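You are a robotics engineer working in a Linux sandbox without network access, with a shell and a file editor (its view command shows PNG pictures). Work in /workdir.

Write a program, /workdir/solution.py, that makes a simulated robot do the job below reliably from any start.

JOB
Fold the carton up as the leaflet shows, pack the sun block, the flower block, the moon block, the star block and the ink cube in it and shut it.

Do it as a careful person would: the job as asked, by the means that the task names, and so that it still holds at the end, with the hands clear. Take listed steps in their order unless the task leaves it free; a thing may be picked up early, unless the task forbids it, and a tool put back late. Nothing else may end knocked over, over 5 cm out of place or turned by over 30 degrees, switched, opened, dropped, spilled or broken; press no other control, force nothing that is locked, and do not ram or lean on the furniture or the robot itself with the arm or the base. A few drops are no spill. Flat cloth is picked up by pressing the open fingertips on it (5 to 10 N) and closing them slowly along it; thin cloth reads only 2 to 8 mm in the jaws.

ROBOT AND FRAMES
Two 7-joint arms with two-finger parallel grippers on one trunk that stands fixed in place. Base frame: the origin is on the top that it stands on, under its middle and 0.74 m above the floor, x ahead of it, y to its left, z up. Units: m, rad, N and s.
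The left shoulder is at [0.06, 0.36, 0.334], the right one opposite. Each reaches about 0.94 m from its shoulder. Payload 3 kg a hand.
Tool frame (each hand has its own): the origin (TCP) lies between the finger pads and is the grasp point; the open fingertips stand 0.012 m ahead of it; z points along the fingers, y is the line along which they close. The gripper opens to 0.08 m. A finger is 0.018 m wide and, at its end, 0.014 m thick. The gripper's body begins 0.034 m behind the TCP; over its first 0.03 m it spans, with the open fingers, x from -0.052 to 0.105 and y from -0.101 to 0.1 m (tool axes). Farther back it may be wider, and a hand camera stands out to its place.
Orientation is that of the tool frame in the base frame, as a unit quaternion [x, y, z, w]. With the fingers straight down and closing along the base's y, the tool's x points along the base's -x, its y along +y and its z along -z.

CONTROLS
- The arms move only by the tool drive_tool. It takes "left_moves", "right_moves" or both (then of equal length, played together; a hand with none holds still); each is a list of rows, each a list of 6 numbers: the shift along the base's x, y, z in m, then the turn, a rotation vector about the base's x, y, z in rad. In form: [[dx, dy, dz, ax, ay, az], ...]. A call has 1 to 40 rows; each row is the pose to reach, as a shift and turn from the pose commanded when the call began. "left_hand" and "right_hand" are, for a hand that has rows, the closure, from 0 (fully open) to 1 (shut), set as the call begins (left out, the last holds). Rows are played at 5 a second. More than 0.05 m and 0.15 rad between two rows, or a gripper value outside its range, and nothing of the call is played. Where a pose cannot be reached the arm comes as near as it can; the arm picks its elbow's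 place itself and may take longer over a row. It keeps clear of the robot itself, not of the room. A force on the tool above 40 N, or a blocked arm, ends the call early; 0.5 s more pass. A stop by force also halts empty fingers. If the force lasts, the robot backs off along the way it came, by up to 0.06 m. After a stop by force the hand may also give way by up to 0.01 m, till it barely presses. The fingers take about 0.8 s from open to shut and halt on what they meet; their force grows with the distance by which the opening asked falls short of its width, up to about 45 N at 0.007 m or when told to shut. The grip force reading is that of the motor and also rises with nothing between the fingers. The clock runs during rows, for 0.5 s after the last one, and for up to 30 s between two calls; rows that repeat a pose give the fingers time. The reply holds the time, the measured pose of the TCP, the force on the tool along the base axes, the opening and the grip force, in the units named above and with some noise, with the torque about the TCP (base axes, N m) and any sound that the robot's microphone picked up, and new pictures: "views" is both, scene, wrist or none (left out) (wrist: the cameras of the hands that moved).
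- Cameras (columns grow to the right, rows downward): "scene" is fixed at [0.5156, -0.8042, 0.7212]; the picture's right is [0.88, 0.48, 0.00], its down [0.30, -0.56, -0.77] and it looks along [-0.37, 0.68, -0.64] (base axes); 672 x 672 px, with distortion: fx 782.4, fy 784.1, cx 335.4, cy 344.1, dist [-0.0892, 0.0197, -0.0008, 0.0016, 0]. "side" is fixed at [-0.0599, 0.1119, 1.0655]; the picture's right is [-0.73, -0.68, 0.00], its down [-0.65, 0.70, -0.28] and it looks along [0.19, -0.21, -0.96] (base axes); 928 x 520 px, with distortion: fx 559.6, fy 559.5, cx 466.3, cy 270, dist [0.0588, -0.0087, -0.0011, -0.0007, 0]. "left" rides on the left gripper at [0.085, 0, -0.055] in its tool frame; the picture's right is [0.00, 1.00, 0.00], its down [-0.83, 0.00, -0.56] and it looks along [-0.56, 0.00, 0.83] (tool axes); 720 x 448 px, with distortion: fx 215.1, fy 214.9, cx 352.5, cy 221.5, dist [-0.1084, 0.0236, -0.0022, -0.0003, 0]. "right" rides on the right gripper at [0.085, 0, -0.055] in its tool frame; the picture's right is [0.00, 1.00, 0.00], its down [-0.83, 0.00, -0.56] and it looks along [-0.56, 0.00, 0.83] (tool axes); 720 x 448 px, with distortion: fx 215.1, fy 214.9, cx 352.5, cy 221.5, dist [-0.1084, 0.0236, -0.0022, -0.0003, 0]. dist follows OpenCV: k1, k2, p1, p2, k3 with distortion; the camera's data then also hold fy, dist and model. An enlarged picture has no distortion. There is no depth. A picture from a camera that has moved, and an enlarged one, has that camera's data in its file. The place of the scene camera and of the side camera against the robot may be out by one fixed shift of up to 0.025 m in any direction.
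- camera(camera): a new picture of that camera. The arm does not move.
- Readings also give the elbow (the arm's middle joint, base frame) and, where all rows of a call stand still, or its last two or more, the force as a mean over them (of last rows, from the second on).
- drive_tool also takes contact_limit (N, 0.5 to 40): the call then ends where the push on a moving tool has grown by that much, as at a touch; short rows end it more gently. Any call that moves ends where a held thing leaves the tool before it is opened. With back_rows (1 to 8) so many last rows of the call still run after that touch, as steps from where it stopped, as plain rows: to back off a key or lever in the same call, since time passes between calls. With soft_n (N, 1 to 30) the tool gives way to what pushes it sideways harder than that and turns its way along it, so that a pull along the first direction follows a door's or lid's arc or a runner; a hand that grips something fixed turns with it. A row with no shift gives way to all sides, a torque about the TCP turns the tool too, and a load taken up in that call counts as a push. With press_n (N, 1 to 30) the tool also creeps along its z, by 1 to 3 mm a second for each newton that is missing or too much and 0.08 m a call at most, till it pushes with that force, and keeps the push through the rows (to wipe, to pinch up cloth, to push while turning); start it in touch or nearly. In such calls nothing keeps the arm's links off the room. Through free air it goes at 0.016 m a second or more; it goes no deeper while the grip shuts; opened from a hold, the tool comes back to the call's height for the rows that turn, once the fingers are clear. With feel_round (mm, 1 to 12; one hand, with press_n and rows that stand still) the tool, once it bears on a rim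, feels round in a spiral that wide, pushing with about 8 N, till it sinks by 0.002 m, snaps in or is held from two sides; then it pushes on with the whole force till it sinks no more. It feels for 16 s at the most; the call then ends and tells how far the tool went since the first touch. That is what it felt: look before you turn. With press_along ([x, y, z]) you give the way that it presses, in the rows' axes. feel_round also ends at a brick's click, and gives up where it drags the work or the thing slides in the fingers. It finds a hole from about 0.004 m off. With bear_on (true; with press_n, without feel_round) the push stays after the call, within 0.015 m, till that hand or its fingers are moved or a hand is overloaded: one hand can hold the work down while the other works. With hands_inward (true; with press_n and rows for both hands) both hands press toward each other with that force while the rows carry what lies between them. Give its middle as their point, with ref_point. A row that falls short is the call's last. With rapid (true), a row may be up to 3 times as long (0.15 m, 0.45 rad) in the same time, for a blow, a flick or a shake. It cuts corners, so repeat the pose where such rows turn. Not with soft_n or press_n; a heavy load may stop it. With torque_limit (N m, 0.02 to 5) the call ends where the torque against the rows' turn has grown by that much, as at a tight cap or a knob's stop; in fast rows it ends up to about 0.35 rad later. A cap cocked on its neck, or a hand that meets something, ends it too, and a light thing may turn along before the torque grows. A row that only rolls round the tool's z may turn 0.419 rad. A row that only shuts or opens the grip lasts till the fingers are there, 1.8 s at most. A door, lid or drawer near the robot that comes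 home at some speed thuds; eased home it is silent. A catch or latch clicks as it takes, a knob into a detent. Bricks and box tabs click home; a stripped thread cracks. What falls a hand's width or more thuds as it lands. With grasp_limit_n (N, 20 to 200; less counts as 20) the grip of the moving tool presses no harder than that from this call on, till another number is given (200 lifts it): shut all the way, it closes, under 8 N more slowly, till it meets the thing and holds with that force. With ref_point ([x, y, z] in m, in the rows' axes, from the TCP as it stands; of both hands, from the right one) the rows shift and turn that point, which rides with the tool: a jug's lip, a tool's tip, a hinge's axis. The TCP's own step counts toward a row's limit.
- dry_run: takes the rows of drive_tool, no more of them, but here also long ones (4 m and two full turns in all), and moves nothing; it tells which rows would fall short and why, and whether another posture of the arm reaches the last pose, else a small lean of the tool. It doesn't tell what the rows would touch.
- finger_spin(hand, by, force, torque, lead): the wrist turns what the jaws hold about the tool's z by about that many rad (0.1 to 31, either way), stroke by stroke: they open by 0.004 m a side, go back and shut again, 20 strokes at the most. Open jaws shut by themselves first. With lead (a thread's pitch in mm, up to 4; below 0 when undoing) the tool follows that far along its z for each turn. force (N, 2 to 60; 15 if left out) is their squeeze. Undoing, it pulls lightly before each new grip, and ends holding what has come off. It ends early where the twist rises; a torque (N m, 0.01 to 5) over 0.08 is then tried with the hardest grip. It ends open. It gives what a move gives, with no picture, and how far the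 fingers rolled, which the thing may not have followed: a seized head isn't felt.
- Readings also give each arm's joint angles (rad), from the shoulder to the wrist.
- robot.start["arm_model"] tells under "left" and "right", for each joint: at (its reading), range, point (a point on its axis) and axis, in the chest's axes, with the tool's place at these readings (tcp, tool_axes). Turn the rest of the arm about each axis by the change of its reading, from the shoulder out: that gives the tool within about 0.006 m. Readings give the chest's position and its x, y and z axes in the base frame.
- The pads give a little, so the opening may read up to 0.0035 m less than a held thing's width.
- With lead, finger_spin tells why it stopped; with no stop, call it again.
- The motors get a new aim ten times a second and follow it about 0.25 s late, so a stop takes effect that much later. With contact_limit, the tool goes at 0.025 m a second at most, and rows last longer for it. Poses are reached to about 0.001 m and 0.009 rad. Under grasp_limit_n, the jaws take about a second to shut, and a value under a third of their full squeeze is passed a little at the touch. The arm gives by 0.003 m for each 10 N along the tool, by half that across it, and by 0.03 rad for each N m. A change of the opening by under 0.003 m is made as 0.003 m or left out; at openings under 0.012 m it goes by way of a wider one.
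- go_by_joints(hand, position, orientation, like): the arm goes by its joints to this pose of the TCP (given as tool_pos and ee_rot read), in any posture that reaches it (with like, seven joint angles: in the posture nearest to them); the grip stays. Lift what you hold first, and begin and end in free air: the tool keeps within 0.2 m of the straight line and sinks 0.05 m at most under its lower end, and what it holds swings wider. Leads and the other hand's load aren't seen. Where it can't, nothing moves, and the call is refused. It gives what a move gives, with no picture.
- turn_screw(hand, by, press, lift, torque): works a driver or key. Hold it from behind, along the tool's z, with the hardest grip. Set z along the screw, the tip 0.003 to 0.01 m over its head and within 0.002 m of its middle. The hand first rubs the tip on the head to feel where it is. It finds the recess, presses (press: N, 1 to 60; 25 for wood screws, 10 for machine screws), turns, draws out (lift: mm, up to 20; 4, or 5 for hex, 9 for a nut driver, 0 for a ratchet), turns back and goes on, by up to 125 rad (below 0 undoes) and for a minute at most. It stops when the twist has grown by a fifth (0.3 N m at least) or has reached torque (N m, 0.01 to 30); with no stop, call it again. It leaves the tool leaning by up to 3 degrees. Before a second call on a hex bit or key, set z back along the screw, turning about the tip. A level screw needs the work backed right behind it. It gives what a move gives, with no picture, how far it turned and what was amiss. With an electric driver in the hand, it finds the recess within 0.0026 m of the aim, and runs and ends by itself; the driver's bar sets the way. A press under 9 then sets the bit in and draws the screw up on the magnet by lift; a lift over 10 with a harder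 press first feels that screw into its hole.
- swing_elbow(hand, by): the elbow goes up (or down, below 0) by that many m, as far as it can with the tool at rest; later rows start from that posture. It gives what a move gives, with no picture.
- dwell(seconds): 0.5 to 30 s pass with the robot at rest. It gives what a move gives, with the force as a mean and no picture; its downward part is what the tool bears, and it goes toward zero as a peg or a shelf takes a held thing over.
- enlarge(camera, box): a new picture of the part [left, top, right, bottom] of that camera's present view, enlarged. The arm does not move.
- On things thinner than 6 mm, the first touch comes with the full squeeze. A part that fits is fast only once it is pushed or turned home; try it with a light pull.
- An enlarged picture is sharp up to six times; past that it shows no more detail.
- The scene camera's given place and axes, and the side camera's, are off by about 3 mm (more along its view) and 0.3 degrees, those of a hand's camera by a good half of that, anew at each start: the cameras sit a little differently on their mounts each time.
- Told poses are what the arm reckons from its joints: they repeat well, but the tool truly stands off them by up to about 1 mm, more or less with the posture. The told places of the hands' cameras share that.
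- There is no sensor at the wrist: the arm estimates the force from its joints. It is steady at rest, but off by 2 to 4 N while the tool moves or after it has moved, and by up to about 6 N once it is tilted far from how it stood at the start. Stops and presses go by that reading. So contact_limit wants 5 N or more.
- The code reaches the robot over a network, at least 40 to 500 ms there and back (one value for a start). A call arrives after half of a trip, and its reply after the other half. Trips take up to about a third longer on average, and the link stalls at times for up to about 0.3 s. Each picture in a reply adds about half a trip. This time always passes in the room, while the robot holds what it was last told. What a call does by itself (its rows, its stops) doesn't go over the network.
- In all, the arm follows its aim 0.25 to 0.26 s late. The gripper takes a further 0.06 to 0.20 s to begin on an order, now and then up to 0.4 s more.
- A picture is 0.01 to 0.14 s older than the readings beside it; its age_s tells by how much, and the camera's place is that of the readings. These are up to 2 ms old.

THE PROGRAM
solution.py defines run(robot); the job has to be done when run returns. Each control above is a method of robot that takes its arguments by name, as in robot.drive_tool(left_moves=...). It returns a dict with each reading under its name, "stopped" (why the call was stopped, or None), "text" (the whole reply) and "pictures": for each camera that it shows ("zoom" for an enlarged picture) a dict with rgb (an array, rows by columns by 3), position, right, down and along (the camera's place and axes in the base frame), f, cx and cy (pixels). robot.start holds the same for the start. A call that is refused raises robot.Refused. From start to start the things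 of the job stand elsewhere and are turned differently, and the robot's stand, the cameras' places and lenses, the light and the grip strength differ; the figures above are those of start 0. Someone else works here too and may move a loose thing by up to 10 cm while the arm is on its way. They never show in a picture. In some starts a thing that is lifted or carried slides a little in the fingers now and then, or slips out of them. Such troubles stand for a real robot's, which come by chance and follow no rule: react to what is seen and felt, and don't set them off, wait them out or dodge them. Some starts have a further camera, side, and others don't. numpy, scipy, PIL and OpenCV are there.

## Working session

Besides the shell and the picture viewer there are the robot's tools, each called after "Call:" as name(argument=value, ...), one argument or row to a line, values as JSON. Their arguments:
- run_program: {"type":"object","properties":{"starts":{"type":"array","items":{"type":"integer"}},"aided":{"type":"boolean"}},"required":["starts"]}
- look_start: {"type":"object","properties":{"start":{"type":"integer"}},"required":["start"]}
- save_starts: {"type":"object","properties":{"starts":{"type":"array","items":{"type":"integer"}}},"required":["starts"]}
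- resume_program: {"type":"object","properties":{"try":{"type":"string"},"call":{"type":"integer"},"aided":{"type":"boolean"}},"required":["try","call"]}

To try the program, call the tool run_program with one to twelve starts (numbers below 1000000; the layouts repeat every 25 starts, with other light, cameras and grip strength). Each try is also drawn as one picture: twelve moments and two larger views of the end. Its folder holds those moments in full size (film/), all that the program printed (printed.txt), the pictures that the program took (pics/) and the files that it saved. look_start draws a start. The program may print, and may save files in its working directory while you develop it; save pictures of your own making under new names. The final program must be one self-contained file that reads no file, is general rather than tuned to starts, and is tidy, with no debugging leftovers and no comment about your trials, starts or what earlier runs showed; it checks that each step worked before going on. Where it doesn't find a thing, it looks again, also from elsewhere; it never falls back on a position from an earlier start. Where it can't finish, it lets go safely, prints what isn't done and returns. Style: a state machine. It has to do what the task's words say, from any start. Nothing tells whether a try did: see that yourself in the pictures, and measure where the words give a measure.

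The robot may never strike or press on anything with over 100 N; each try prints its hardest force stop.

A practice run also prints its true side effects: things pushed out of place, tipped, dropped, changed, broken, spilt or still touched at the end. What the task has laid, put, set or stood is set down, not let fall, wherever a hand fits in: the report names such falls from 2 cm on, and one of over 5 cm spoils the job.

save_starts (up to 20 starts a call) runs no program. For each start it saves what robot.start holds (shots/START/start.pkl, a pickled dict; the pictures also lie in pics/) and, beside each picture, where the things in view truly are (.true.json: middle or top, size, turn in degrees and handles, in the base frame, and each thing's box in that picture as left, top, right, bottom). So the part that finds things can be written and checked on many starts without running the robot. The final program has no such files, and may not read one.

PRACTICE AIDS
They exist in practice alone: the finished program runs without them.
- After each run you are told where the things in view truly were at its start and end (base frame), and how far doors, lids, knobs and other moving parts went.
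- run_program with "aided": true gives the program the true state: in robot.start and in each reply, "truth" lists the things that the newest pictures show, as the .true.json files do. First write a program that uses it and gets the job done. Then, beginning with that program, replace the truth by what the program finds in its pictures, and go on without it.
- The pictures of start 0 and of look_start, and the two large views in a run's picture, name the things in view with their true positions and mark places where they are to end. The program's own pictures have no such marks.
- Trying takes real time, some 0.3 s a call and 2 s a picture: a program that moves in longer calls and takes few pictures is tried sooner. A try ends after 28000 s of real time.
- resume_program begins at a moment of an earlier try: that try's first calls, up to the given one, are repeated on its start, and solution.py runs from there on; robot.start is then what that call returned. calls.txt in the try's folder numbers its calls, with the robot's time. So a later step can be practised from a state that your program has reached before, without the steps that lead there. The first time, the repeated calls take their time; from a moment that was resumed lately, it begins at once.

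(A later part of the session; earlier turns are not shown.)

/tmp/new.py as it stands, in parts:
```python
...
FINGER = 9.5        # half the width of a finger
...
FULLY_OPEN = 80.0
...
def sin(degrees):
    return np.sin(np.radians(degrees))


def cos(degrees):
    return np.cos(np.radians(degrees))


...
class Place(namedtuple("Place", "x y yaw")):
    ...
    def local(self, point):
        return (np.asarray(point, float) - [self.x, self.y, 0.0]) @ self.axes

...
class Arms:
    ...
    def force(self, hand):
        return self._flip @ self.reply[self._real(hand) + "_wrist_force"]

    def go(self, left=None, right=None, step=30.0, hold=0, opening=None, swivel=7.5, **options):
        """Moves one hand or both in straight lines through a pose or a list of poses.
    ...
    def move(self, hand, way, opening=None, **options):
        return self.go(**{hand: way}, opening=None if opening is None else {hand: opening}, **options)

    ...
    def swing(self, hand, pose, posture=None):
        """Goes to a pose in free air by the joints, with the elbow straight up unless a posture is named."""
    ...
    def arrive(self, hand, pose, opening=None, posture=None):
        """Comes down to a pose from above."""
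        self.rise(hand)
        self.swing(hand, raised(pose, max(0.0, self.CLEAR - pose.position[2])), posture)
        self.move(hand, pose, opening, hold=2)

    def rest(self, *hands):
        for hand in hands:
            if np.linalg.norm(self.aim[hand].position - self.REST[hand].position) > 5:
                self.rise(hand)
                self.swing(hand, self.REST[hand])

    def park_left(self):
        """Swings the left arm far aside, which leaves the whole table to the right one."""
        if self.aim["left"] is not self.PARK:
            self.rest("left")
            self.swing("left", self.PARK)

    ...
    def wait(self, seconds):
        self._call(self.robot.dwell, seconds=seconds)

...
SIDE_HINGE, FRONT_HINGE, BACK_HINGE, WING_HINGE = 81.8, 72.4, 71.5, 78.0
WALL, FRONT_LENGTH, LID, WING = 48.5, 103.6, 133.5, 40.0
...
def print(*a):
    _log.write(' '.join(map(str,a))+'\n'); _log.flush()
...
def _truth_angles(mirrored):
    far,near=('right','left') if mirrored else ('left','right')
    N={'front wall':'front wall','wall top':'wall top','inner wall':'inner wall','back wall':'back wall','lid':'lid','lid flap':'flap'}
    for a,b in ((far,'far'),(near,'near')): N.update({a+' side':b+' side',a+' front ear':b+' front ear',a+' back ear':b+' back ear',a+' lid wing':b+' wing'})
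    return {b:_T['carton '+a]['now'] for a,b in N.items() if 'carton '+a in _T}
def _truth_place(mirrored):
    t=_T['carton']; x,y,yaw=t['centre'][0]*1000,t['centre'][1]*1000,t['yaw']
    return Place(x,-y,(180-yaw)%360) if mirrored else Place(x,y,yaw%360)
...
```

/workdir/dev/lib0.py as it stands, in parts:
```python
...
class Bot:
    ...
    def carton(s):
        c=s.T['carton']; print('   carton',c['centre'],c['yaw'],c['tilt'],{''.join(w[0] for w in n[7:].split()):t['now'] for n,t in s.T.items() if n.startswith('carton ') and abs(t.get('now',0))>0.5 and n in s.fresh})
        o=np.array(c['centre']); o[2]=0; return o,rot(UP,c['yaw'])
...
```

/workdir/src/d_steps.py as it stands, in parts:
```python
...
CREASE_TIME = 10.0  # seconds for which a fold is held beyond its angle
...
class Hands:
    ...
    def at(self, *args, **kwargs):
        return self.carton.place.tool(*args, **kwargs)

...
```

View /workdir/v/m.png

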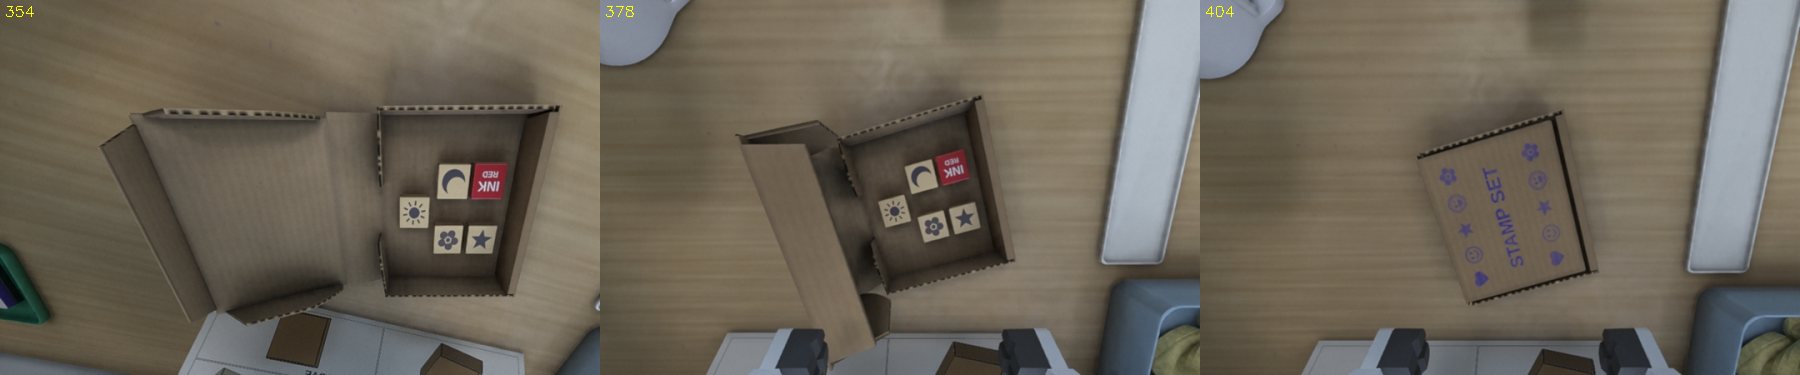

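```bash
cd /workdir; cat src/z_dev.py; sed -n 1,110p src/c_model.py
```

```text
# ---- practice only ----
import pickle as _pk, traceback as _tb, builtins as _bi
np.set_printoptions(precision=1,suppress=True,linewidth=200)
_log=open('log.txt','w'); _T={}; _tape=None
def print(*a):
    _log.write(' '.join(map(str,a))+'\n'); _log.flush()
def _mir(eyes,x,y,yaw): return Place(x,-y,-yaw) if eyes.arms.mirrored else Place(x,y,yaw)
def _truth(eyes,name):
    t=_T.get(name)
    if not t: return None
    x,y,yaw=t['centre'][0]*1000,t['centre'][1]*1000,t['yaw']
    if 'leaflet' in name: yaw=wrapped(yaw+90,180); x,y=x-96*cos(yaw),y-96*sin(yaw)
    if 'tray' in name: yaw=wrapped(yaw,180)
    return _mir(eyes,x,y,yaw)
def _truth_blocks(eyes): return [_truth(eyes,n) for n in _T if n.endswith(' block') or n=='ink cube']
def _truth_angles(mirrored):
    far,near=('right','left') if mirrored else ('left','right')
    N={'front wall':'front wall','wall top':'wall top','inner wall':'inner wall','back wall':'back wall','lid':'lid','lid flap':'flap'}
    for a,b in ((far,'far'),(near,'near')): N.update({a+' side':b+' side',a+' front ear':b+' front ear',a+' back ear':b+' back ear',a+' lid wing':b+' wing'})
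    return {b:_T['carton '+a]['now'] for a,b in N.items() if 'carton '+a in _T}
def _truth_place(mirrored):
    t=_T['carton']; x,y,yaw=t['centre'][0]*1000,t['centre'][1]*1000,t['yaw']
    return Place(x,-y,(180-yaw)%360) if mirrored else Place(x,y,yaw%360)
def _short(A): return ' '.join(f"{''.join(w[0] for w in n.split())}={a:.0f}" for n,a in A.items() if abs(a)>2)
def _watch(cls,name,show):
    f=getattr(cls,name)
    def g(self,*a,**k):
        r=f(self,*a,**k)
        try: show(self,r,*a)
        except Exception as e: print('  show failed',repr(e))
        return r
    setattr(cls,name,g)
def _err(eyes,p,name,period=360):
    t=_truth(eyes,name)
    if p is None or t is None: return f'{np.array(p) if p else p}'
    e=np.array(p)-t; e[2]=wrapped(e[2],period); return f'{np.array(p)} err {e}'
def _show_carton(eyes,r,*a):
    c=eyes.carton; s=f'  see {np.array(c.place)} q={_Q[0]:.2f} {_short(c.angle)}'
    if 'carton' in _T:
        A=_truth_angles(eyes.arms.mirrored); e=np.array(c.place)-_truth_place(eyes.arms.mirrored); e[2]=wrapped(e[2])
        s+=f' | err {e} '+' '.join(f"{''.join(w[0] for w in n.split())}:{a:.0f}" for n,a in A.items() if abs(a-c.angle[n])>4.5)
    print(s)
_Q=[0]
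_watch(Carton,'find',lambda c,r,*a:_Q.__setitem__(0,r))
_watch(Eyes,'survey',_show_carton)
_watch(Eyes,'_fit',_show_carton)
_watch(Eyes,'leaflet',lambda e,r:print('  leaflet',_err(e,r,'box folding leaflet')))
_watch(Eyes,'tray',lambda e,r:print('  tray',_err(e,r[0],'order tray'),len(r[1])))
_watch(Eyes,'block',lambda e,r,n,*a:print('  ',n,_err(e,r,n,90)))
_watch(Eyes,'packed',lambda e,r,*a:print('  packed',*(f'{n[:4]}{np.array(p).round()}' for n,p in r.items())))
def _peek(arms,cam='left',only=None):
    arms.robot.camera(camera=cam); A=_truth_angles(arms.mirrored)
    print('  peek',np.array(_truth_place(arms.mirrored)),round(_T['carton']['centre'][2]*1000),_short({n:a for n,a in A.items() if not only or any(w in n for w in only)}))
def _announce(name):
    f=getattr(Job,name)
    def g(self): print('STATE',name); return f(self)
    setattr(Job,name,g)
for _n in STATES: _announce(_n)
_inner=run
class _Tape:
    def __init__(s,robot):
        s._r=robot; s._n=0; s.Refused=robot.Refused; s._old=[]; s._f=open('tape.pkl','wb')
        if _RESUME:
            with open(_RESUME[0],'rb') as f: s._old=[_pk.load(f) for _ in range(_RESUME[1]+1)]
            s.start=s._unpack(s._old[0][2]); _pk.dump(s._old[0],s._f)
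        else:
            s.start=robot.start; _pk.dump(('start',{},s._pack(robot.start)),s._f)
        s._note('start',{},s.start)
    def _pack(s,o):
        o=dict(o)
        if o.get('pictures'): o['pictures']={k:{**c,'rgb':cv2.imencode('.png',c['rgb'])[1].tobytes()} for k,c in o['pictures'].items()}
        return o
    def _unpack(s,o):
        o=dict(o)
        if o.get('pictures'): o['pictures']={k:{**c,'rgb':cv2.imdecode(np.frombuffer(c['rgb'],'u1'),1)} for k,c in o['pictures'].items()}
        return o
    def _note(s,name,kw,o):
        for t in o.get('truth') or []: _T[t['name']]=t
        hs=[h for h in HANDS if h+'_moves' in kw or kw.get('hand')==h]; f=lambda a,k=1:','.join(f'{x*k:.0f}' for x in a)
        ex=[l for l in o.get('text','').split('\n') if 'heard' in l or 'out of reach' in l]
        print(f"#{s._n} {name[:5]}",*(f"{h[0]}={f(o[h+'_tool_pos'],1000)} F={f(o[h+'_wrist_force'])} op={o[h+'_opening']*1000:.0f}" for h in hs),*(['STOP',o['stopped'][:120]] if o.get('stopped') else []),*ex)
        return o
    def __getattr__(s,name):
        def call(**kw):
            s._n+=1
            if s._n<len(s._old):
                e=s._old[s._n]; _pk.dump(e,s._f); s._f.flush()
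                if e[0]!=name: print('REPLAY MISMATCH',s._n,e[0],name); raise SystemExit
                for k in ('left_moves','right_moves'):
                    if (k in kw)!=(k in e[1]) or k in kw and np.abs(np.array(kw[k][-1])-e[1][k][-1]).max()>3e-4: print('REPLAY DIFFERS',s._n,k)
                if s._n==len(s._old)-1: print('=== live from here')
                if 'refused' in e[2]: raise s.Refused(e[2]['refused'])
                return s._note(name,kw,s._unpack(e[2]))
            try: o=getattr(s._r,name)(**kw)
            except s.Refused as x:
                print(f'#{s._n} REFUSED',x); _pk.dump((name,kw,{'refused':str(x)}),s._f); s._f.flush(); raise
            _pk.dump((name,kw,s._pack(o)),s._f); s._f.flush(); return s._note(name,kw,o)
        return call
def run(robot):
    try: _inner(_Tape(robot))
    except SystemExit: pass
    except Exception: print(_tb.format_exc())
# ---------------------------------------------------------------- the things

CARD = 3.0
SIDE_HINGE, FRONT_HINGE, BACK_HINGE, WING_HINGE = 81.8, 72.4, 71.5, 78.0
WALL, FRONT_LENGTH, LID, WING = 48.5, 103.6, 133.5, 40.0
NEAR, FAR = 1, -1
FRONT, BACK = -1, 1
SIDE_NAME = {NEAR: "near side", FAR: "far side"}
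TRAY = (310.0, 75.0, 10.0)
LEAFLET_WIDTH, LEAFLET_SLOPE, LEAFLET_LEAN = 420.0, 306.0, 30.0
SHUT_FINGERS = np.array([[x * width, y * depth, TIP - height] for x in (1, -1) for y in (1, -1) for height, width, depth in
                         ((0.5, 9.3, 13), (16, 9.5, 14), (21, 10, 18), (26, 10.3, 22), (31, 10.7, 25.5))])

SIDES = ("near side", "far side")
WINGS = ("near wing", "far wing")
EARS = {FRONT: {FAR: "far front ear", NEAR: "near front ear"}, BACK: {FAR: "far back ear", NEAR: "near back ear"}}
RIM = {"front wall": 89, "wall top": 86, "inner wall": 94, "near side": 89, "far side": 89,
       "near front ear": 90, "far front ear": 90}    # the folds that are fast once the tabs have clicked

Panel = namedtuple("Panel", "parent outward outline")   # the outline begins on the panel's hinge


def panels():
    """The panels of the flat blank, each after the one that it hangs on."""
    def across(parent, start, end, first, last=None):
        last = last or first
        return Panel(parent, (0, np.sign(end - start)), [(-first, start), (first, start), (last, end), (-last, end)])

    lid = BACK_HINGE + 48.9
    found = {"base": across(None, -FRONT_HINGE, BACK_HINGE, SIDE_HINGE),
             "front wall": across("base", -FRONT_HINGE, -120.9, 83),
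             "wall top": across("front wall", -120.9, -127.7, 78.5),
             "inner wall": across("wall top", -127.7, -FRONT_HINGE - FRONT_LENGTH, 77),
             "back wall": across("base", BACK_HINGE, lid, 81.7),
             "lid": across("back wall", lid, lid + LID, WING_HINGE),
             "flap": across("lid", lid + LID, 294, 72, 62)}
    for side, word in ((NEAR, "near"), (FAR, "far")):
        found[f"{word} side"] = Panel("base", (side, 0), [
            (side * u, v) for u, v in ((SIDE_HINGE, -68.5), (SIDE_HINGE, 68.5), (SIDE_HINGE + WALL, 68.5), (SIDE_HINGE + WALL, -68.5))])
        for end, name, tip in ((-1, "front", 128), (1, "back", 125)):
            found[f"{word} {name} ear"] = Panel(f"{word} side", (0, end), [
                (side * u, end * v) for u, v in ((84.7, 68.5), (128.7, 68.5), (128.7, tip - 20), (118.7, tip), (84.7, tip))])
        found[f"{word} wing"] = Panel("lid", (side, 0), [
            (side * (WING_HINGE + height), lid + v) for v, height in
            ((7, 0), (8, 6), (13, 15), (23, 24), (38, 33), (52, WING), (110, WING), (126, 0))])
    return found


class Carton:
    """The carton's place, the angle of each of its folds, and the edges that a camera sees of it."""

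    PANELS = panels()
    HINGES = list(PANELS)[1:]
    ORIGIN = np.array([-140, -190])     # of the map of the flat blank

    def __init__(self):
        self.place = None
        self.angle = dict.fromkeys(self.HINGES, 0.0)
        self.latched = False
        self.map = np.full((2 * 500, 2 * 280), -1, np.int16)
        rims = []
        for index, panel in enumerate(self.PANELS.values()):
            corners = np.array(panel.outline, np.float32)
            cv2.fillPoly(self.map, [np.round(2 * (corners - self.ORIGIN)).astype(np.int32)], index)
            corners = np.c_[corners, np.zeros(len(corners))][::int(np.sign(cv2.contourArea(corners, True)))]
            rims.append(marks_along([*corners, corners[0]], index, 4))
        self.points, self.along, owner = map(np.concatenate, zip(*rims))
        self.owner = owner[:, 0]
        self.outward = np.cross(self.along, UP)
        self.beyond = self._panel_at(self.points + self.outward)
        self.opposite = self._panel_at(self.points + 4 * self.outward)
        self.gap = (self.beyond < 0) & (self.opposite >= 0)

    def _panel_at(self, points):
        column, row = np.moveaxis(np.clip(2 * (points[..., :2] - self.ORIGIN) + 0.5, 0, [559, 999]).astype(int), -1, 0)
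        return self.map[row, column]

    def _frames(self, angle):
        """The axes and origins that take each panel from the flat blank to where it is folded."""
        frames = {None: (np.eye(3), UP * CARD / 2)}
        for name, panel in self.PANELS.items():
            axes, origin = frames[panel.parent]
            fold = turn((panel.outward[1], -panel.outward[0], 0), angle.get(name, 0.0))
            pivot = np.array([*panel.outline[0], 0])
            frames[name] = axes @ fold, origin + axes @ (pivot - fold @ pivot)
        return map(np.array, zip(*list(frames.values())[1:]))

    def marks(self, eye, angle, only=None):
        """The edges (of some panels only) seen from a point in the carton's axes, if the folds stand at these angles."""
        axes, origins = self._frames(angle)
        points, along, outward = (np.einsum("nij,nj->ni", axes[self.owner], part) for part in (self.points, self.along, self.outward))
        points += origins[self.owner]
        faces = axes[self.owner, :, 2]
        sight = (eye - points) / np.linalg.norm(eye - points, axis=1, keepdims=True)
        facing = (faces * sight).sum(1)
        inner, free = np.sign(facing), self.beyond < 0
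        bend = np.arccos(np.clip((faces * axes[self.beyond, :, 2]).sum(1), -1, 1)) * ~free
        crease = ~free & (bend < 0.7) & (facing > 0)
        gap = self.gap & ((faces * axes[self.opposite, :, 2]).sum(1) > 0.95)
        cut = np.clip(1.6 * (outward * sight).sum(1) - 0.3, 0, 1) * (free & ~gap)
        fluted = np.abs(self.along[:, 1]) > 0.3

        level = np.clip(3 * faces[:, 2] - 1.5, 0, 1)
        flutes = cut * fluted
        step = level * ((free & ~gap) - flutes - 0.3 * crease)
        edge = np.minimum(3 * np.abs(facing), 1) * np.where(free, (1 - level + gap) * (0.8 - 0.8 * flutes), 0.3 * np.minimum(bend, 1))
        weights = np.c_[step, np.maximum(edge, 0.7 * (cut - flutes)), 1.5 * flutes]
        outset = -2.2 * crease - inner * CARD / 2 * np.tan(np.minimum(bend, 1.8) / 2)
        points += outset[:, None] * outward + (CARD / 2 * inner * (flutes < 0.4))[:, None] * faces
```

```bash
cd /workdir; cat > dev/x6.py <<'EOF'
def pk(job,t=''):
    arms=job.arms
    for n in list(_T):
        if n.startswith('carton '): _T[n]['now']=np.nan
    for c in ('scene','left','right'):
        arms.robot.camera(camera=c); A=_truth_angles(arms.mirrored)
        if np.isfinite(A.get('lid',np.nan)+A.get('flap',np.nan)+A.get('back wall',np.nan)): break
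    p=_truth_place(arms.mirrored); d=job.carton.place.local([p.x,p.y,0])
    print('  PK',t,'du %.1f dv %.1f dyaw %.1f z %.1f'%(d[0],d[1],p.yaw-job.carton.place.yaw,_T['carton']['centre'][2]*1000),*(f'{k[:6]}={A.get(k,np.nan):.0f}' for k in ('back wall','lid','flap','near wing','far wing','near side','far side','near back ear','far back ear')),'FR',arms.force('right'),'FL',arms.force('left'))
def experiment(job):
    arms,self=job.arms,job.hands
    def behind(angle, u, gap=0):
        reach = WALL + LID
        return self.at((u, BACK_HINGE + reach * cos(angle) + 11 + gap, reach * sin(angle) - 16.5), 90)
    def on_lid(angle, reach=40, lean=10, u=-20):
        return self.at((u, BACK_HINGE - reach * cos(angle) + 1.5 * sin(angle), 50.4 + reach * sin(angle) + 1.5 * cos(angle)),
                       90, lean, 90, (-FINGER, 0))
    def stop(v, z):
        return self.at((-105, v, z), 270, 12, 270, (-FINGER, 0))
    def tuck(v, z, u=15):
        return self.at((u, v, z), 270, 8, 270, (-FINGER, 0))
    slope = self.carton.angle["back wall"]
    way = [behind(slope, -40, 14), *(behind(angle, np.interp(angle, [60, 80], [-40, -30])) for angle in np.linspace(slope, 88, 7)),
           *(on_lid(*point) for point in ((86, 115, 12, -30), (78, 105, 15, -30), (74, 88, 15, -30), (67, 84, 15, -30),
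                                          (60, 78, 15, -25), (55, 60, 14)))]
    pk(job,'start')
    arms.park_left()
    arms.arrive("right", self.at((-45, 100, 215), 90), 44, "lid")
    arms.go(right=[self.at((-45, 250, 160), 90), way.pop(0)])
    arms.rest("left")
    arms.swing("left", stop(-60, 160), "stop")
    arms.move("left", stop(-82, 62), FULLY_OPEN)
    arms.go(left=[stop(-82, 22), stop(-74.5, 22)], step=10, hold=1); pk(job,'stop')
    arms.go(right=way[:7], step=10, hold=1); pk(job,'88')
    for k,w in enumerate(way[7:]):
        arms.go(right=w, step=10); pk(job,f'way{k}')
    arms.go(right=on_lid(53, 40, 12), step=10, hold=1); pk(job,'53')
    for a in (47, 42, 35, 30):
        arms.go(right=on_lid(a), step=5); pk(job,a)
    arms.go(left=[stop(-92, 24), stop(-108, 67)], step=10, hold=1); pk(job,'stop away')
    for a in (25,20):
        arms.go(right=on_lid(a), step=5); pk(job,a)
    arms.swing("left", tuck(-108, 70, -20), "tuck")
    arms.move("left", tuck(-95, 67), 64); pk(job,'before tuck')
    arms.go(left=tuck(-58, 67), step=4, hold=1); pk(job,'tuck')
    arms.go(right=[on_lid(angle) for angle in (17, 14, 11)], left=[tuck(-59, z) for z in (63, 60, 58)], step=1.5, hold=1); pk(job,'11')
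    arms.go(left=[tuck(-100, 66), tuck(-115, 80, -10)], step=10); pk(job,'left away')
    arms.go(right=[on_lid(angle) for angle in (8, 4, 0)], step=2, hold=1); pk(job,'0')
    arms.wait(CREASE_TIME)
    arms.go(right=[on_lid(10), self.at((-25, 90, 120), 90)], step=10); pk(job,'end')
EOF
./mx 118_start514 354 dev/x6.py; sed -n 353,357p runs/118_start514/calls.txt | cut -c1-150
```

```text
ok
353 929.5 s go_by_joints
354 929.9 s enlarge
355 934.6 s go_by_joints
356 936.7 s drive_tool
357 939.5 s drive_tool
```

Call:
resume_program(
  try="118_start514",
  call=354,
  aided=true,
)

```text
start 514: the program ran to its end; ended at 1049 s after 73 calls; force stops 1, the hardest at 40 N; side effects: order tray was pushed out of place; picture: runs/119_start514/film.png
truly, at the start (base frame, m): carton middle [0.207, -0.119, 0.002], turned 167.0 degrees; sun block middle [0.071, 0.15, 0.014], turned -101.0 degrees; carton inside top [0.207, -0.121, 0.003], turned 167.0 degrees; flower block middle [0.131, 0.138, 0.014], turned -101.0 degrees; moon block middle [0.251, 0.115, 0.014], turned -101.0 degrees; star block middle [0.311, 0.103, 0.014], turned -101.0 degrees; ink cube middle [0.191, 0.127, 0.014], turned -101.0 degrees; box folding leaflet middle [0.519, -0.086, 0.133], turned -91.0 degrees; yellow t-shirt middle [0.481, 0.349, 0.036], its own corners (two of the hem, then the upper outer ends) [[0.402, 0.345, 0.005], [0.474, 0.353, 0.005], [0.53, 0.251, 0.005], [0.426, 0.426, 0.005]], the middle of its top edge [0.565, 0.326, 0.009], 20% lying open; blue basket middle [0.478, 0.34, 0.04], turned -90.0 degrees; carton left front ear middle [0.332, -0.047, 0.002], turned to -0.0 degrees (shut 90.0, open 0.0); carton left side middle [0.311, -0.142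, 0.002], turned to -0.0 degrees (shut 90.0, open 0.0); carton left back ear middle [0.29, -0.236, 0.002], turned to 0.0 degrees (shut 90.0, open 0.0); carton front wall middle [0.228, -0.025, 0.002], turned to -0.0 degrees (shut 90.0, open 0.0); carton wall top middle [0.234, 0.002, 0.002], turned to -0.0 degrees (shut 90.0, open 0.0); carton inner wall middle [0.24, 0.029, 0.002], turned to 0.0 degrees (shut 90.0, open 0.0)
truly, at the end (base frame, m): carton middle [0.275, -0.049, 0.002], turned -167.0 degrees; sun block middle [0.285, -0.085, 0.013], turned -77.0 degrees; carton inside top [0.275, -0.05, 0.003], turned -167.0 degrees; flower block middle [0.303, -0.043, 0.013], turned -76.0 degrees; moon block middle [0.249, -0.055, 0.013], turned 13.0 degrees; star block middle [0.295, -0.008, 0.013], turned 13.0 degrees; ink cube middle [0.241, -0.022, 0.013], turned -77.0 degrees; carton wall top middle [0.259, 0.018, 0.051], turned to 88.8 degrees (shut 90.0, open 0.0); carton front wall middle [0.258, 0.021, 0.026], turned to 89.4 degrees (shut 90.0, open 0.0); carton lid flap middle [0.261, 0.01, 0.033], turned to 87.9 degrees (shut 90.0, open 0.0); carton inner wall middle [0.26, 0.014, 0.027], turned to 90.4 degrees (shut 90.0, open 0.0); carton left front ear middle [0.31, 0.03, 0.026], turned to 89.6 degrees (shut 90.0, open 0.0); carton right front ear middle [0.208, 0.006, 0.026], turned to 89.6 degrees (shut 90.0, open 0.0); carton left back ear middle [0.344, -0.103, 0.026], turned to 89.4 degrees (shut 90.0, open 0.0); carton back wall middle [0.292, -0.119, 0.026], turned to 87.3 degrees (shut 90.0, open 0.0); carton lid middle [0.277, -0.056, 0.052], turned to 91.6 degrees (shut 90.0, open 0.0)
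truly, parts that move: carton left front ear turns from 90 (shut) to 0 (open) degrees: -0 at the start, -0.3 to 141.1 on the way, 89.6 at the end; carton left side turns from 90 (shut) to 0 (open) degrees: -0 at the start, -0 to 134.5 on the way, 89.3 at the end; carton left back ear turns from 90 (shut) to 0 (open) degrees: 0 at the start, -0.3 to 139.6 on the way, 89.4 at the end; carton front wall turns from 90 (shut) to 0 (open) degrees: -0 at the start, -0 to 90.6 on the way, 89.4 at the end; carton wall top turns from 90 (shut) to 0 (open) degrees: -0 at the start, -0.2 to 97.7 on the way, 88.8 at the end; carton inner wall turns from 90 (shut) to 0 (open) degrees: 0 at the start, 0 to 106.2 on the way, 90.4 at the end; carton left lid wing turns from 90 (shut) to 0 (open) degrees: 0 at the start, 0 to 156.4 on the way, 93.2 at the end; carton right front ear turns from 90 (shut) to 0 (open) degrees: -0 at the start, -0.8 to 152.5 on the way, 89.6 at the end
```

```bash
cd /workdir; sed -n '/live from here/,$p' runs/119_start514/log.txt | grep -v camer | cut -c1-220
```

```text
=== live from here
#354 enlar
  see [280.8 -51.5 194.8] q=0.60 fw=89 wt=86 iw=94 bw=32 f=67 ns=89 nfe=90 nbe=91 nw=91 fs=89 ffe=90 fbe=83 fw=96
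  PK start du -0.6 dv -1.4 dyaw 0.2 z 2.0 back w=30 lid=-0 flap=68 near w=89 far wi=93 near s=nan far si=90 near b=89 far ba=84 FR [-0.5 -0.5 -0.7] FL [ 0.3  0.6 -1. ]
#356 go_by r=350,-137,228 F=1,-1,-1 op=38
#357 drive r=350,-137,228 F=1,-1,-1 op=44
#358 drive r=384,-285,92 F=-1,0,-0 op=44
#359 go_by l=380,300,330 F=-0,1,0 op=16
#360 go_by l=364,45,170 F=1,3,1 op=16
#361 drive l=358,66,73 F=0,-0,1 op=80
#362 drive l=360,59,33 F=0,2,-0 op=80
  PK stop du -0.6 dv -1.4 dyaw 0.2 z 2.0 back w=nan lid=-0 flap=68 near w=89 far wi=93 near s=nan far si=90 near b=nan far ba=nan FR [ 0.2  0.1 -1.7] FL [ 0.1  1.6 -0.4]
#366 drive r=333,-130,178 F=0,-1,-1 op=44
  PK 88 du 4.0 dv -3.6 dyaw -1.8 z 2.0 back w=nan lid=8 flap=68 near w=89 far wi=93 near s=nan far si=89 near b=nan far ba=nan FR [ 0.1 -1.1 -1.2] FL [-0.1  2.  -0.3]
#370 drive r=330,-118,176 F=0,-2,-0 op=44
  PK way0 du 4.0 dv -3.6 dyaw -1.8 z 2.0 back w=nan lid=8 flap=68 near w=89 far wi=93 near s=nan far si=89 near b=nan far ba=nan FR [ 0.2 -2.5 -0.1] FL [-0.3  2.   0. ]
#374 drive r=326,-106,164 F=1,-0,0 op=44
  PK way1 du 4.0 dv -3.6 dyaw -1.8 z 2.0 back w=nan lid=10 flap=68 near w=89 far wi=93 near s=nan far si=89 near b=nan far ba=nan FR [ 0.8 -0.5  0.2] FL [ 0.1  2.  -0.6]
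#378 drive r=326,-104,146 F=0,-2,2 op=44
  PK way2 du 4.0 dv -3.6 dyaw -1.8 z 2.0 back w=nan lid=13 flap=68 near w=89 far wi=93 near s=nan far si=89 near b=nan far ba=nan FR [ 0.3 -1.6  1.5] FL [-0.3  2.   0. ]
#382 drive r=323,-95,139 F=0,-2,2 op=44
  PK way3 du 4.0 dv -3.6 dyaw -1.8 z 2.0 back w=nan lid=20 flap=68 near w=nan far wi=93 near s=nan far si=89 near b=nan far ba=90 FR [ 0.2 -2.4  1.8] FL [-0.1  2.   0.1]
#386 drive r=317,-90,129 F=0,-3,0 op=44
  PK way4 du 4.0 dv -3.6 dyaw -1.8 z 2.0 back w=90 lid=27 flap=68 near w=nan far wi=93 near s=nan far si=89 near b=nan far ba=90 FR [ 0.2 -2.6  0.2] FL [-0.5  2.2  0. ]
#388 drive r=313,-96,112 F=1,-1,2 op=44
  PK way5 du 4.9 dv -3.9 dyaw -1.8 z 2.0 back w=90 lid=30 flap=68 near w=nan far wi=93 near s=nan far si=89 near b=nan far ba=90 FR [ 1.3 -1.3  2.1] FL [-0.5  2.3  0.5]
#390 drive r=315,-105,94 F=1,-1,4 op=44
  PK 53 du 4.9 dv -3.9 dyaw -1.8 z 2.0 back w=90 lid=32 flap=68 near w=nan far wi=93 near s=nan far si=89 near b=90 far ba=90 FR [ 1.3 -1.1  3.9] FL [-0.1  2.2 -0.2]
#392 drive r=315,-102,93 F=-1,-4,3 op=44
  PK 47 du 4.7 dv -4.9 dyaw -1.8 z 2.0 back w=90 lid=36 flap=nan near w=nan far wi=93 near s=nan far si=89 near b=90 far ba=90 FR [-0.7 -3.9  2.9] FL [ 0.   2.5 -0.4]
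#396 drive r=314,-99,90 F=1,-2,4 op=44
  PK 42 du 4.7 dv -4.9 dyaw -1.8 z 2.0 back w=90 lid=42 flap=nan near w=nan far wi=93 near s=nan far si=89 near b=90 far ba=90 FR [ 0.8 -2.3  4.2] FL [-0.2  2.7 -0.4]
#400 drive r=313,-96,87 F=1,-1,4 op=44
  PK 35 du 4.7 dv -4.9 dyaw -1.8 z 2.0 back w=90 lid=50 flap=nan near w=nan far wi=93 near s=nan far si=89 near b=90 far ba=90 FR [ 0.9 -0.8  4.3] FL [-0.7  2.5 -0.1]
#404 drive r=313,-94,84 F=1,-1,4 op=44
  PK 30 du 4.7 dv -4.9 dyaw -1.8 z 2.0 back w=90 lid=55 flap=nan near w=nan far wi=93 near s=nan far si=89 near b=90 far ba=90 FR [ 0.7 -1.4  3.6] FL [-0.5  2.5  0. ]
#408 drive l=351,91,78 F=0,0,-1 op=80
  PK stop away du 4.7 dv -4.9 dyaw -1.8 z 2.0 back w=90 lid=55 flap=68 near w=89 far wi=93 near s=nan far si=89 near b=90 far ba=90 FR [ 0.6 -0.6  2.9] FL [ 0.   0.3 -1.2]
#410 drive r=312,-92,81 F=-1,-2,4 op=44
  PK 25 du 4.7 dv -4.9 dyaw -1.8 z 2.0 back w=90 lid=61 flap=68 near w=89 far wi=93 near s=nan far si=89 near b=90 far ba=90 FR [-0.7 -1.5  3.6] FL [ 0.1  0.3 -1.2]
#412 drive r=312,-91,77 F=0,-1,1 op=44
  PK 20 du 4.7 dv -4.9 dyaw -1.8 z 2.0 back w=90 lid=66 flap=68 near w=89 far wi=93 near s=nan far si=89 near b=90 far ba=90 FR [ 0.  -1.2  1.4] FL [ 0.1  0.3 -1.2]
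#414 go_by l=270,69,82 F=0,2,-1 op=80
#415 drive l=238,47,79 F=2,0,0 op=64
  PK before tuck du 4.9 dv -3.9 dyaw -1.8 z 2.0 back w=90 lid=66 flap=68 near w=nan far wi=93 near s=nan far si=nan near b=nan far ba=90 FR [-0.5 -0.6  1.6] FL [1.8 0.4 0.4]
#417 drive l=248,12,78 F=-1,4,-2 op=64
  PK tuck du 3.7 dv -4.6 dyaw -1.8 z 2.0 back w=90 lid=61 flap=108 near w=nan far wi=93 near s=nan far si=nan near b=nan far ba=90 FR [-0.5 -5.1  9.9] FL [-1.2  4.5 -2.1]
#419 drive l=248,13,70 F=-1,2,-0 op=64 r=313,-89,73 F=-1,-3,9 op=44
  PK 11 du 3.7 dv -4.6 dyaw -0.8 z 2.0 back w=90 lid=73 flap=112 near w=nan far wi=93 near s=nan far si=nan near b=nan far ba=90 FR [-0.9 -3.1  8.7] FL [-0.9  2.5 -0.2]
#421 drive l=258,73,91 F=-1,-1,-1 op=64
  PK left away du 3.7 dv -4.6 dyaw -0.8 z 2.0 back w=90 lid=75 flap=98 near w=nan far wi=93 near s=nan far si=89 near b=nan far ba=90 FR [ 1.1 -1.6  3.6] FL [-1.2 -1.1 -1.4]
#423 drive r=312,-88,66 F=2,-2,7 op=44
  PK 0 du 4.7 dv -4.9 dyaw -1.8 z 2.0 back w=89 lid=91 flap=89 near w=nan far wi=93 near s=nan far si=89 near b=nan far ba=90 FR [ 1.5 -1.9  6.8] FL [-1.1 -1.1 -1.5]
#425 dwell
#426 drive r=328,-132,133 F=-0,-0,-1 op=44
  PK end du 4.9 dv -3.9 dyaw -1.8 z 2.0 back w=87 lid=92 flap=88 near w=nan far wi=nan near s=nan far si=nan near b=nan far ba=89 FR [-0.4 -0.5 -1.1] FL [-1.2 -1.  -1.5]
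```

```bash
cd /workdir; python3 - <<'EOF'
t=open('dev/x6.py').read()
a=t.index("    pk(job,'start')"); 
head=t[:a].replace("for c in ('scene','left','right'):","for c in ('scene',):")
open('dev/x6h.py','w').write(head)
open('dev/x7.py','w').write(head+'''    arms.park_left()
    arms.arrive("right", self.at((-45, 100, 215), 90), 44, "lid")
    arms.go(right=[self.at((-45, 250, 160), 90), way.pop(0)])
    arms.rest("left")
    arms.swing("left", stop(-60, 160), "stop")
    arms.move("left", stop(-82, 62), FULLY_OPEN)
    arms.go(left=[stop(-82, 22), stop(-74.5, 22)], step=10, hold=1)
    arms.go(right=[*way, on_lid(53, 40, 12)], step=10, hold=1)
    arms.go(right=[on_lid(angle) for angle in (47, 42, 35, 30)], step=5, hold=1)
    arms.go(left=[stop(-92, 24), stop(-108, 67)], step=10, hold=1)
    arms.go(right=[on_lid(25), on_lid(20)], step=5, hold=1); pk(job,20)
    arms.swing("left", tuck(-108, 70, -20), "tuck")
    arms.move("left", tuck(-95, 67), 64); pk(job,'before tuck')
    arms.go(left=tuck(-58, 67), step=4, hold=1); pk(job,'tuck')
    arms.go(right=[on_lid(angle) for angle in (17, 14, 11)], left=[tuck(-59, z) for z in (63, 60, 58)], step=1.5, hold=1); pk(job,'11')
    arms.go(left=[tuck(-100, 66), tuck(-115, 80, -10)], step=10); pk(job,'left away')
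    arms.go(right=[on_lid(angle) for angle in (8, 4, 0)], step=2, hold=1); pk(job,'0')
    arms.wait(CREASE_TIME)
    arms.go(right=[on_lid(10), self.at((-25, 90, 120), 90)], step=10); pk(job,'end')
''')
EOF
./mx 118_start514 354 dev/x7.py
```

```text
ok
```

Call:
resume_program(
  try="118_start514",
  call=354,
  aided=true,
)

```text
start 514: the program ran to its end; ended at 1016 s after 26 calls; force stops 0; side effects: order tray was pushed out of place; picture: runs/120_start514/film.png
truly, at the start (base frame, m): carton middle [0.207, -0.119, 0.002], turned 167.0 degrees; sun block middle [0.071, 0.15, 0.014], turned -101.0 degrees; carton inside top [0.207, -0.121, 0.003], turned 167.0 degrees; flower block middle [0.131, 0.138, 0.014], turned -101.0 degrees; moon block middle [0.251, 0.115, 0.014], turned -101.0 degrees; star block middle [0.311, 0.103, 0.014], turned -101.0 degrees; ink cube middle [0.191, 0.127, 0.014], turned -101.0 degrees; box folding leaflet middle [0.519, -0.086, 0.133], turned -91.0 degrees; yellow t-shirt middle [0.481, 0.349, 0.036], its own corners (two of the hem, then the upper outer ends) [[0.402, 0.345, 0.005], [0.474, 0.353, 0.005], [0.53, 0.251, 0.005], [0.426, 0.426, 0.005]], the middle of its top edge [0.565, 0.326, 0.009], 20% lying open; blue basket middle [0.478, 0.34, 0.04], turned -90.0 degrees; carton left front ear middle [0.332, -0.047, 0.002], turned to -0.0 degrees (shut 90.0, open 0.0); carton left side middle [0.311, -0.142, 0.002], turned to -0.0 degrees (shut 90.0, open 0.0); carton left back ear middle [0.29, -0.236, 0.002], turned to 0.0 degrees (shut 90.0, open 0.0); carton front wall middle [0.228, -0.025, 0.002], turned to -0.0 degrees (shut 90.0, open 0.0); carton wall top middle [0.234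, 0.002, 0.002], turned to -0.0 degrees (shut 90.0, open 0.0); carton inner wall middle [0.24, 0.029, 0.002], turned to 0.0 degrees (shut 90.0, open 0.0)
truly, at the end (base frame, m): carton middle [0.275, -0.049, 0.002], turned -166.0 degrees; sun block middle [0.284, -0.085, 0.013], turned -77.0 degrees; carton inside top [0.275, -0.05, 0.003], turned -166.0 degrees; flower block middle [0.303, -0.043, 0.013], turned -76.0 degrees; moon block middle [0.248, -0.055, 0.013], turned 13.0 degrees; star block middle [0.295, -0.008, 0.013], turned 13.0 degrees; ink cube middle [0.24, -0.022, 0.013], turned -77.0 degrees; carton wall top middle [0.259, 0.018, 0.051], turned to 88.7 degrees (shut 90.0, open 0.0); carton front wall middle [0.258, 0.021, 0.026], turned to 89.4 degrees (shut 90.0, open 0.0); carton lid flap middle [0.261, 0.01, 0.033], turned to 87.8 degrees (shut 90.0, open 0.0); carton inner wall middle [0.26, 0.014, 0.027], turned to 90.4 degrees (shut 90.0, open 0.0); carton right front ear middle [0.208, 0.005, 0.026], turned to 89.6 degrees (shut 90.0, open 0.0); carton left back ear middle [0.344, -0.102, 0.026], turned to 89.4 degrees (shut 90.0, open 0.0); carton back wall middle [0.292, -0.119, 0.026], turned to 87.3 degrees (shut 90.0, open 0.0); carton lid middle [0.277, -0.056, 0.052], turned to 91.7 degrees (shut 90.0, open 0.0); carton right back ear middle [0.238, -0.128, 0.026], turned to 89.4 degrees (shut 90.0, open 0.0)
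truly, parts that move: carton left front ear turns from 90 (shut) to 0 (open) degrees: -0 at the start, -0 to -0 on the way, -0 at the end; carton left side turns from 90 (shut) to 0 (open) degrees: -0 at the start, -0 to 89.5 on the way, 89.3 at the end; carton left back ear turns from 90 (shut) to 0 (open) degrees: 0 at the start, 0 to 90 on the way, 89.4 at the end; carton front wall turns from 90 (shut) to 0 (open) degrees: -0 at the start, -0 to 89.4 on the way, 89.4 at the end; carton wall top turns from 90 (shut) to 0 (open) degrees: -0 at the start, -0 to 88.8 on the way, 88.7 at the end; carton inner wall turns from 90 (shut) to 0 (open) degrees: 0 at the start, 0 to 90.4 on the way, 90.4 at the end; carton left lid wing turns from 90 (shut) to 0 (open) degrees: 93.3 at the start, 93.2 to 93.3 on the way, 93.2 at the end; carton lid flap turns from 90 (shut) to 0 (open) degrees: 68.2 at the start, 68 to 111.3 on the way, 87.8 at the end
```

```bash
cd /workdir; sed -n '/live from here/,$p' runs/120_start514/log.txt | grep -v camer | cut -c1-220
```

```text
=== live from here
#354 enlar
  see [280.8 -51.5 194.8] q=0.60 fw=89 wt=86 iw=94 bw=32 f=67 ns=89 nfe=90 nbe=91 nw=91 fs=89 ffe=90 fbe=83 fw=96
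#355 go_by r=350,-136,228 F=0,-0,0 op=38
#356 drive r=350,-136,228 F=0,-0,0 op=44
#357 drive r=384,-284,92 F=0,-0,-0 op=44
#358 go_by l=380,300,330 F=-0,2,0 op=16
#359 go_by l=364,45,171 F=2,3,1 op=16
#360 drive l=358,66,73 F=-0,-1,0 op=80
#361 drive l=360,59,33 F=0,2,-0 op=80
#362 drive r=316,-106,95 F=1,-2,3 op=44
#363 drive r=313,-94,84 F=2,-1,4 op=44
#364 drive l=352,92,78 F=1,0,-0 op=80
#365 drive r=312,-91,77 F=-1,-1,3 op=44
  PK 20 du 4.7 dv -4.9 dyaw -1.8 z 2.0 back w=90 lid=66 flap=68 near w=89 far wi=93 near s=nan far si=89 near b=90 far ba=90 FR [-1.  -0.7  2.9] FL [ 0.7  0.1 -0.4]
#367 go_by l=270,70,82 F=2,1,-1 op=80
#368 drive l=240,48,79 F=1,2,-0 op=64
  PK before tuck du 4.7 dv -4.9 dyaw -1.8 z 2.0 back w=90 lid=66 flap=68 near w=nan far wi=93 near s=nan far si=nan near b=nan far ba=90 FR [-0.7 -0.9  2.1] FL [ 1.   1.9 -0.4]
#370 drive l=249,12,78 F=-2,4,-2 op=64
  PK tuck du 4.7 dv -4.9 dyaw -1.8 z 2.0 back w=90 lid=62 flap=109 near w=nan far wi=93 near s=nan far si=nan near b=nan far ba=90 FR [-0.4 -4.7 10.7] FL [-1.6  3.6 -1.7]
#372 drive l=248,13,69 F=-0,3,0 op=64 r=312,-89,73 F=-0,-3,8 op=44
  PK 11 du 4.9 dv -3.9 dyaw -0.8 z 2.0 back w=90 lid=73 flap=111 near w=nan far wi=93 near s=nan far si=nan near b=nan far ba=90 FR [-0.5 -2.8  7.8] FL [-0.1  2.9  0.2]
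#374 drive l=258,73,92 F=0,0,-1 op=64
  PK left away du 4.9 dv -3.9 dyaw -0.8 z 2.0 back w=90 lid=76 flap=97 near w=nan far wi=93 near s=nan far si=89 near b=nan far ba=90 FR [ 1.9 -1.6  2.6] FL [ 0.1  0.2 -1.3]
#376 drive r=312,-88,66 F=2,-1,5 op=44
  PK 0 du 4.9 dv -3.9 dyaw -0.8 z 2.0 back w=90 lid=91 flap=89 near w=nan far wi=93 near s=nan far si=89 near b=nan far ba=90 FR [ 2.1 -1.   4.7] FL [ 0.1  0.3 -1.3]
#378 dwell
#379 drive r=328,-132,133 F=-0,-2,-0 op=44
  PK end du 4.9 dv -3.9 dyaw -0.8 z 2.0 back w=87 lid=92 flap=88 near w=nan far wi=nan near s=nan far si=nan near b=89 far ba=89 FR [-0.5 -1.8 -0.4] FL [ 0.2  0.3 -1.3]
```

```bash
cd /workdir; python3 - <<'EOF'
t=open('dev/x7.py').read()
old=t[t.index("    arms.go(right=[on_lid(angle) for angle in (17, 14, 11)]"):t.index("    arms.wait(CREASE_TIME)")]
new='''    for a,v,z in ((17,-59,63),(14,-59,60),(11,-60,58),(8,-62,58),(6,-64,58)):
        arms.go(right=on_lid(a), left=tuck(v,z), step=1.5); pk(job,a)
    arms.go(left=[tuck(-100, 66), tuck(-115, 80, -10)], step=10); pk(job,'left away')
    arms.go(right=[on_lid(angle) for angle in (4, 0)], step=2, hold=1); pk(job,'0')
'''
open('dev/x8.py','w').write(t.replace(old,new))
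EOF
./mx 118_start514 354 dev/x8.py
```

```text
ok
```

Call:
resume_program(
  try="118_start514",
  call=354,
  aided=true,
)

```text
start 514: the program ran to its end; ended at 1023 s after 34 calls; force stops 0; side effects: order tray was pushed out of place; picture: runs/121_start514/film.png
truly, at the start (base frame, m): carton middle [0.207, -0.119, 0.002], turned 167.0 degrees; sun block middle [0.071, 0.15, 0.014], turned -101.0 degrees; carton inside top [0.207, -0.121, 0.003], turned 167.0 degrees; flower block middle [0.131, 0.138, 0.014], turned -101.0 degrees; moon block middle [0.251, 0.115, 0.014], turned -101.0 degrees; star block middle [0.311, 0.103, 0.014], turned -101.0 degrees; ink cube middle [0.191, 0.127, 0.014], turned -101.0 degrees; box folding leaflet middle [0.519, -0.086, 0.133], turned -91.0 degrees; yellow t-shirt middle [0.481, 0.349, 0.036], its own corners (two of the hem, then the upper outer ends) [[0.402, 0.345, 0.005], [0.474, 0.353, 0.005], [0.53, 0.251, 0.005], [0.426, 0.426, 0.005]], the middle of its top edge [0.565, 0.326, 0.009], 20% lying open; blue basket middle [0.478, 0.34, 0.04], turned -90.0 degrees; carton left front ear middle [0.332, -0.047, 0.002], turned to -0.0 degrees (shut 90.0, open 0.0); carton left side middle [0.311, -0.142, 0.002], turned to -0.0 degrees (shut 90.0, open 0.0); carton left back ear middle [0.29, -0.236, 0.002], turned to 0.0 degrees (shut 90.0, open 0.0); carton front wall middle [0.228, -0.025, 0.002], turned to -0.0 degrees (shut 90.0, open 0.0); carton wall top middle [0.234, 0.002, 0.002], turned to -0.0 degrees (shut 90.0, open 0.0); carton inner wall middle [0.24, 0.029, 0.002], turned to 0.0 degrees (shut 90.0, open 0.0)
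truly, at the end (base frame, m): carton middle [0.276, -0.049, 0.002], turned -166.0 degrees; sun block middle [0.285, -0.085, 0.013], turned -77.0 degrees; carton inside top [0.276, -0.051, 0.003], turned -166.0 degrees; flower block middle [0.304, -0.043, 0.013], turned -76.0 degrees; moon block middle [0.249, -0.056, 0.013], turned 13.0 degrees; star block middle [0.296, -0.009, 0.013], turned 13.0 degrees; ink cube middle [0.241, -0.022, 0.013], turned -77.0 degrees; carton wall top middle [0.26, 0.018, 0.051], turned to 88.7 degrees (shut 90.0, open 0.0); carton front wall middle [0.259, 0.021, 0.026], turned to 89.4 degrees (shut 90.0, open 0.0); carton lid flap middle [0.262, 0.009, 0.033], turned to 87.7 degrees (shut 90.0, open 0.0); carton inner wall middle [0.26, 0.014, 0.027], turned to 90.4 degrees (shut 90.0, open 0.0); carton right front ear middle [0.209, 0.005, 0.026], turned to 89.6 degrees (shut 90.0, open 0.0); carton left back ear middle [0.344, -0.103, 0.026], turned to 89.4 degrees (shut 90.0, open 0.0); carton back wall middle [0.293, -0.12, 0.026], turned to 87.3 degrees (shut 90.0, open 0.0); carton lid middle [0.277, -0.056, 0.052], turned to 91.8 degrees (shut 90.0, open 0.0); carton right back ear middle [0.239, -0.128, 0.026], turned to 89.4 degrees (shut 90.0, open 0.0)
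truly, parts that move: carton left front ear turns from 90 (shut) to 0 (open) degrees: -0 at the start, -0 to -0 on the way, -0 at the end; carton left side turns from 90 (shut) to 0 (open) degrees: -0 at the start, -0 to 89.5 on the way, 89.4 at the end; carton left back ear turns from 90 (shut) to 0 (open) degrees: 0 at the start, 0 to 90 on the way, 89.4 at the end; carton front wall turns from 90 (shut) to 0 (open) degrees: -0 at the start, -0 to 89.4 on the way, 89.4 at the end; carton wall top turns from 90 (shut) to 0 (open) degrees: -0 at the start, -0 to 88.8 on the way, 88.7 at the end; carton inner wall turns from 90 (shut) to 0 (open) degrees: 0 at the start, 0 to 90.4 on the way, 90.4 at the end; carton left lid wing turns from 90 (shut) to 0 (open) degrees: 93.3 at the start, 93.2 to 93.3 on the way, 93.2 at the end; carton lid flap turns from 90 (shut) to 0 (open) degrees: 68.2 at the start, 68 to 110.3 on the way, 87.7 at the end
```

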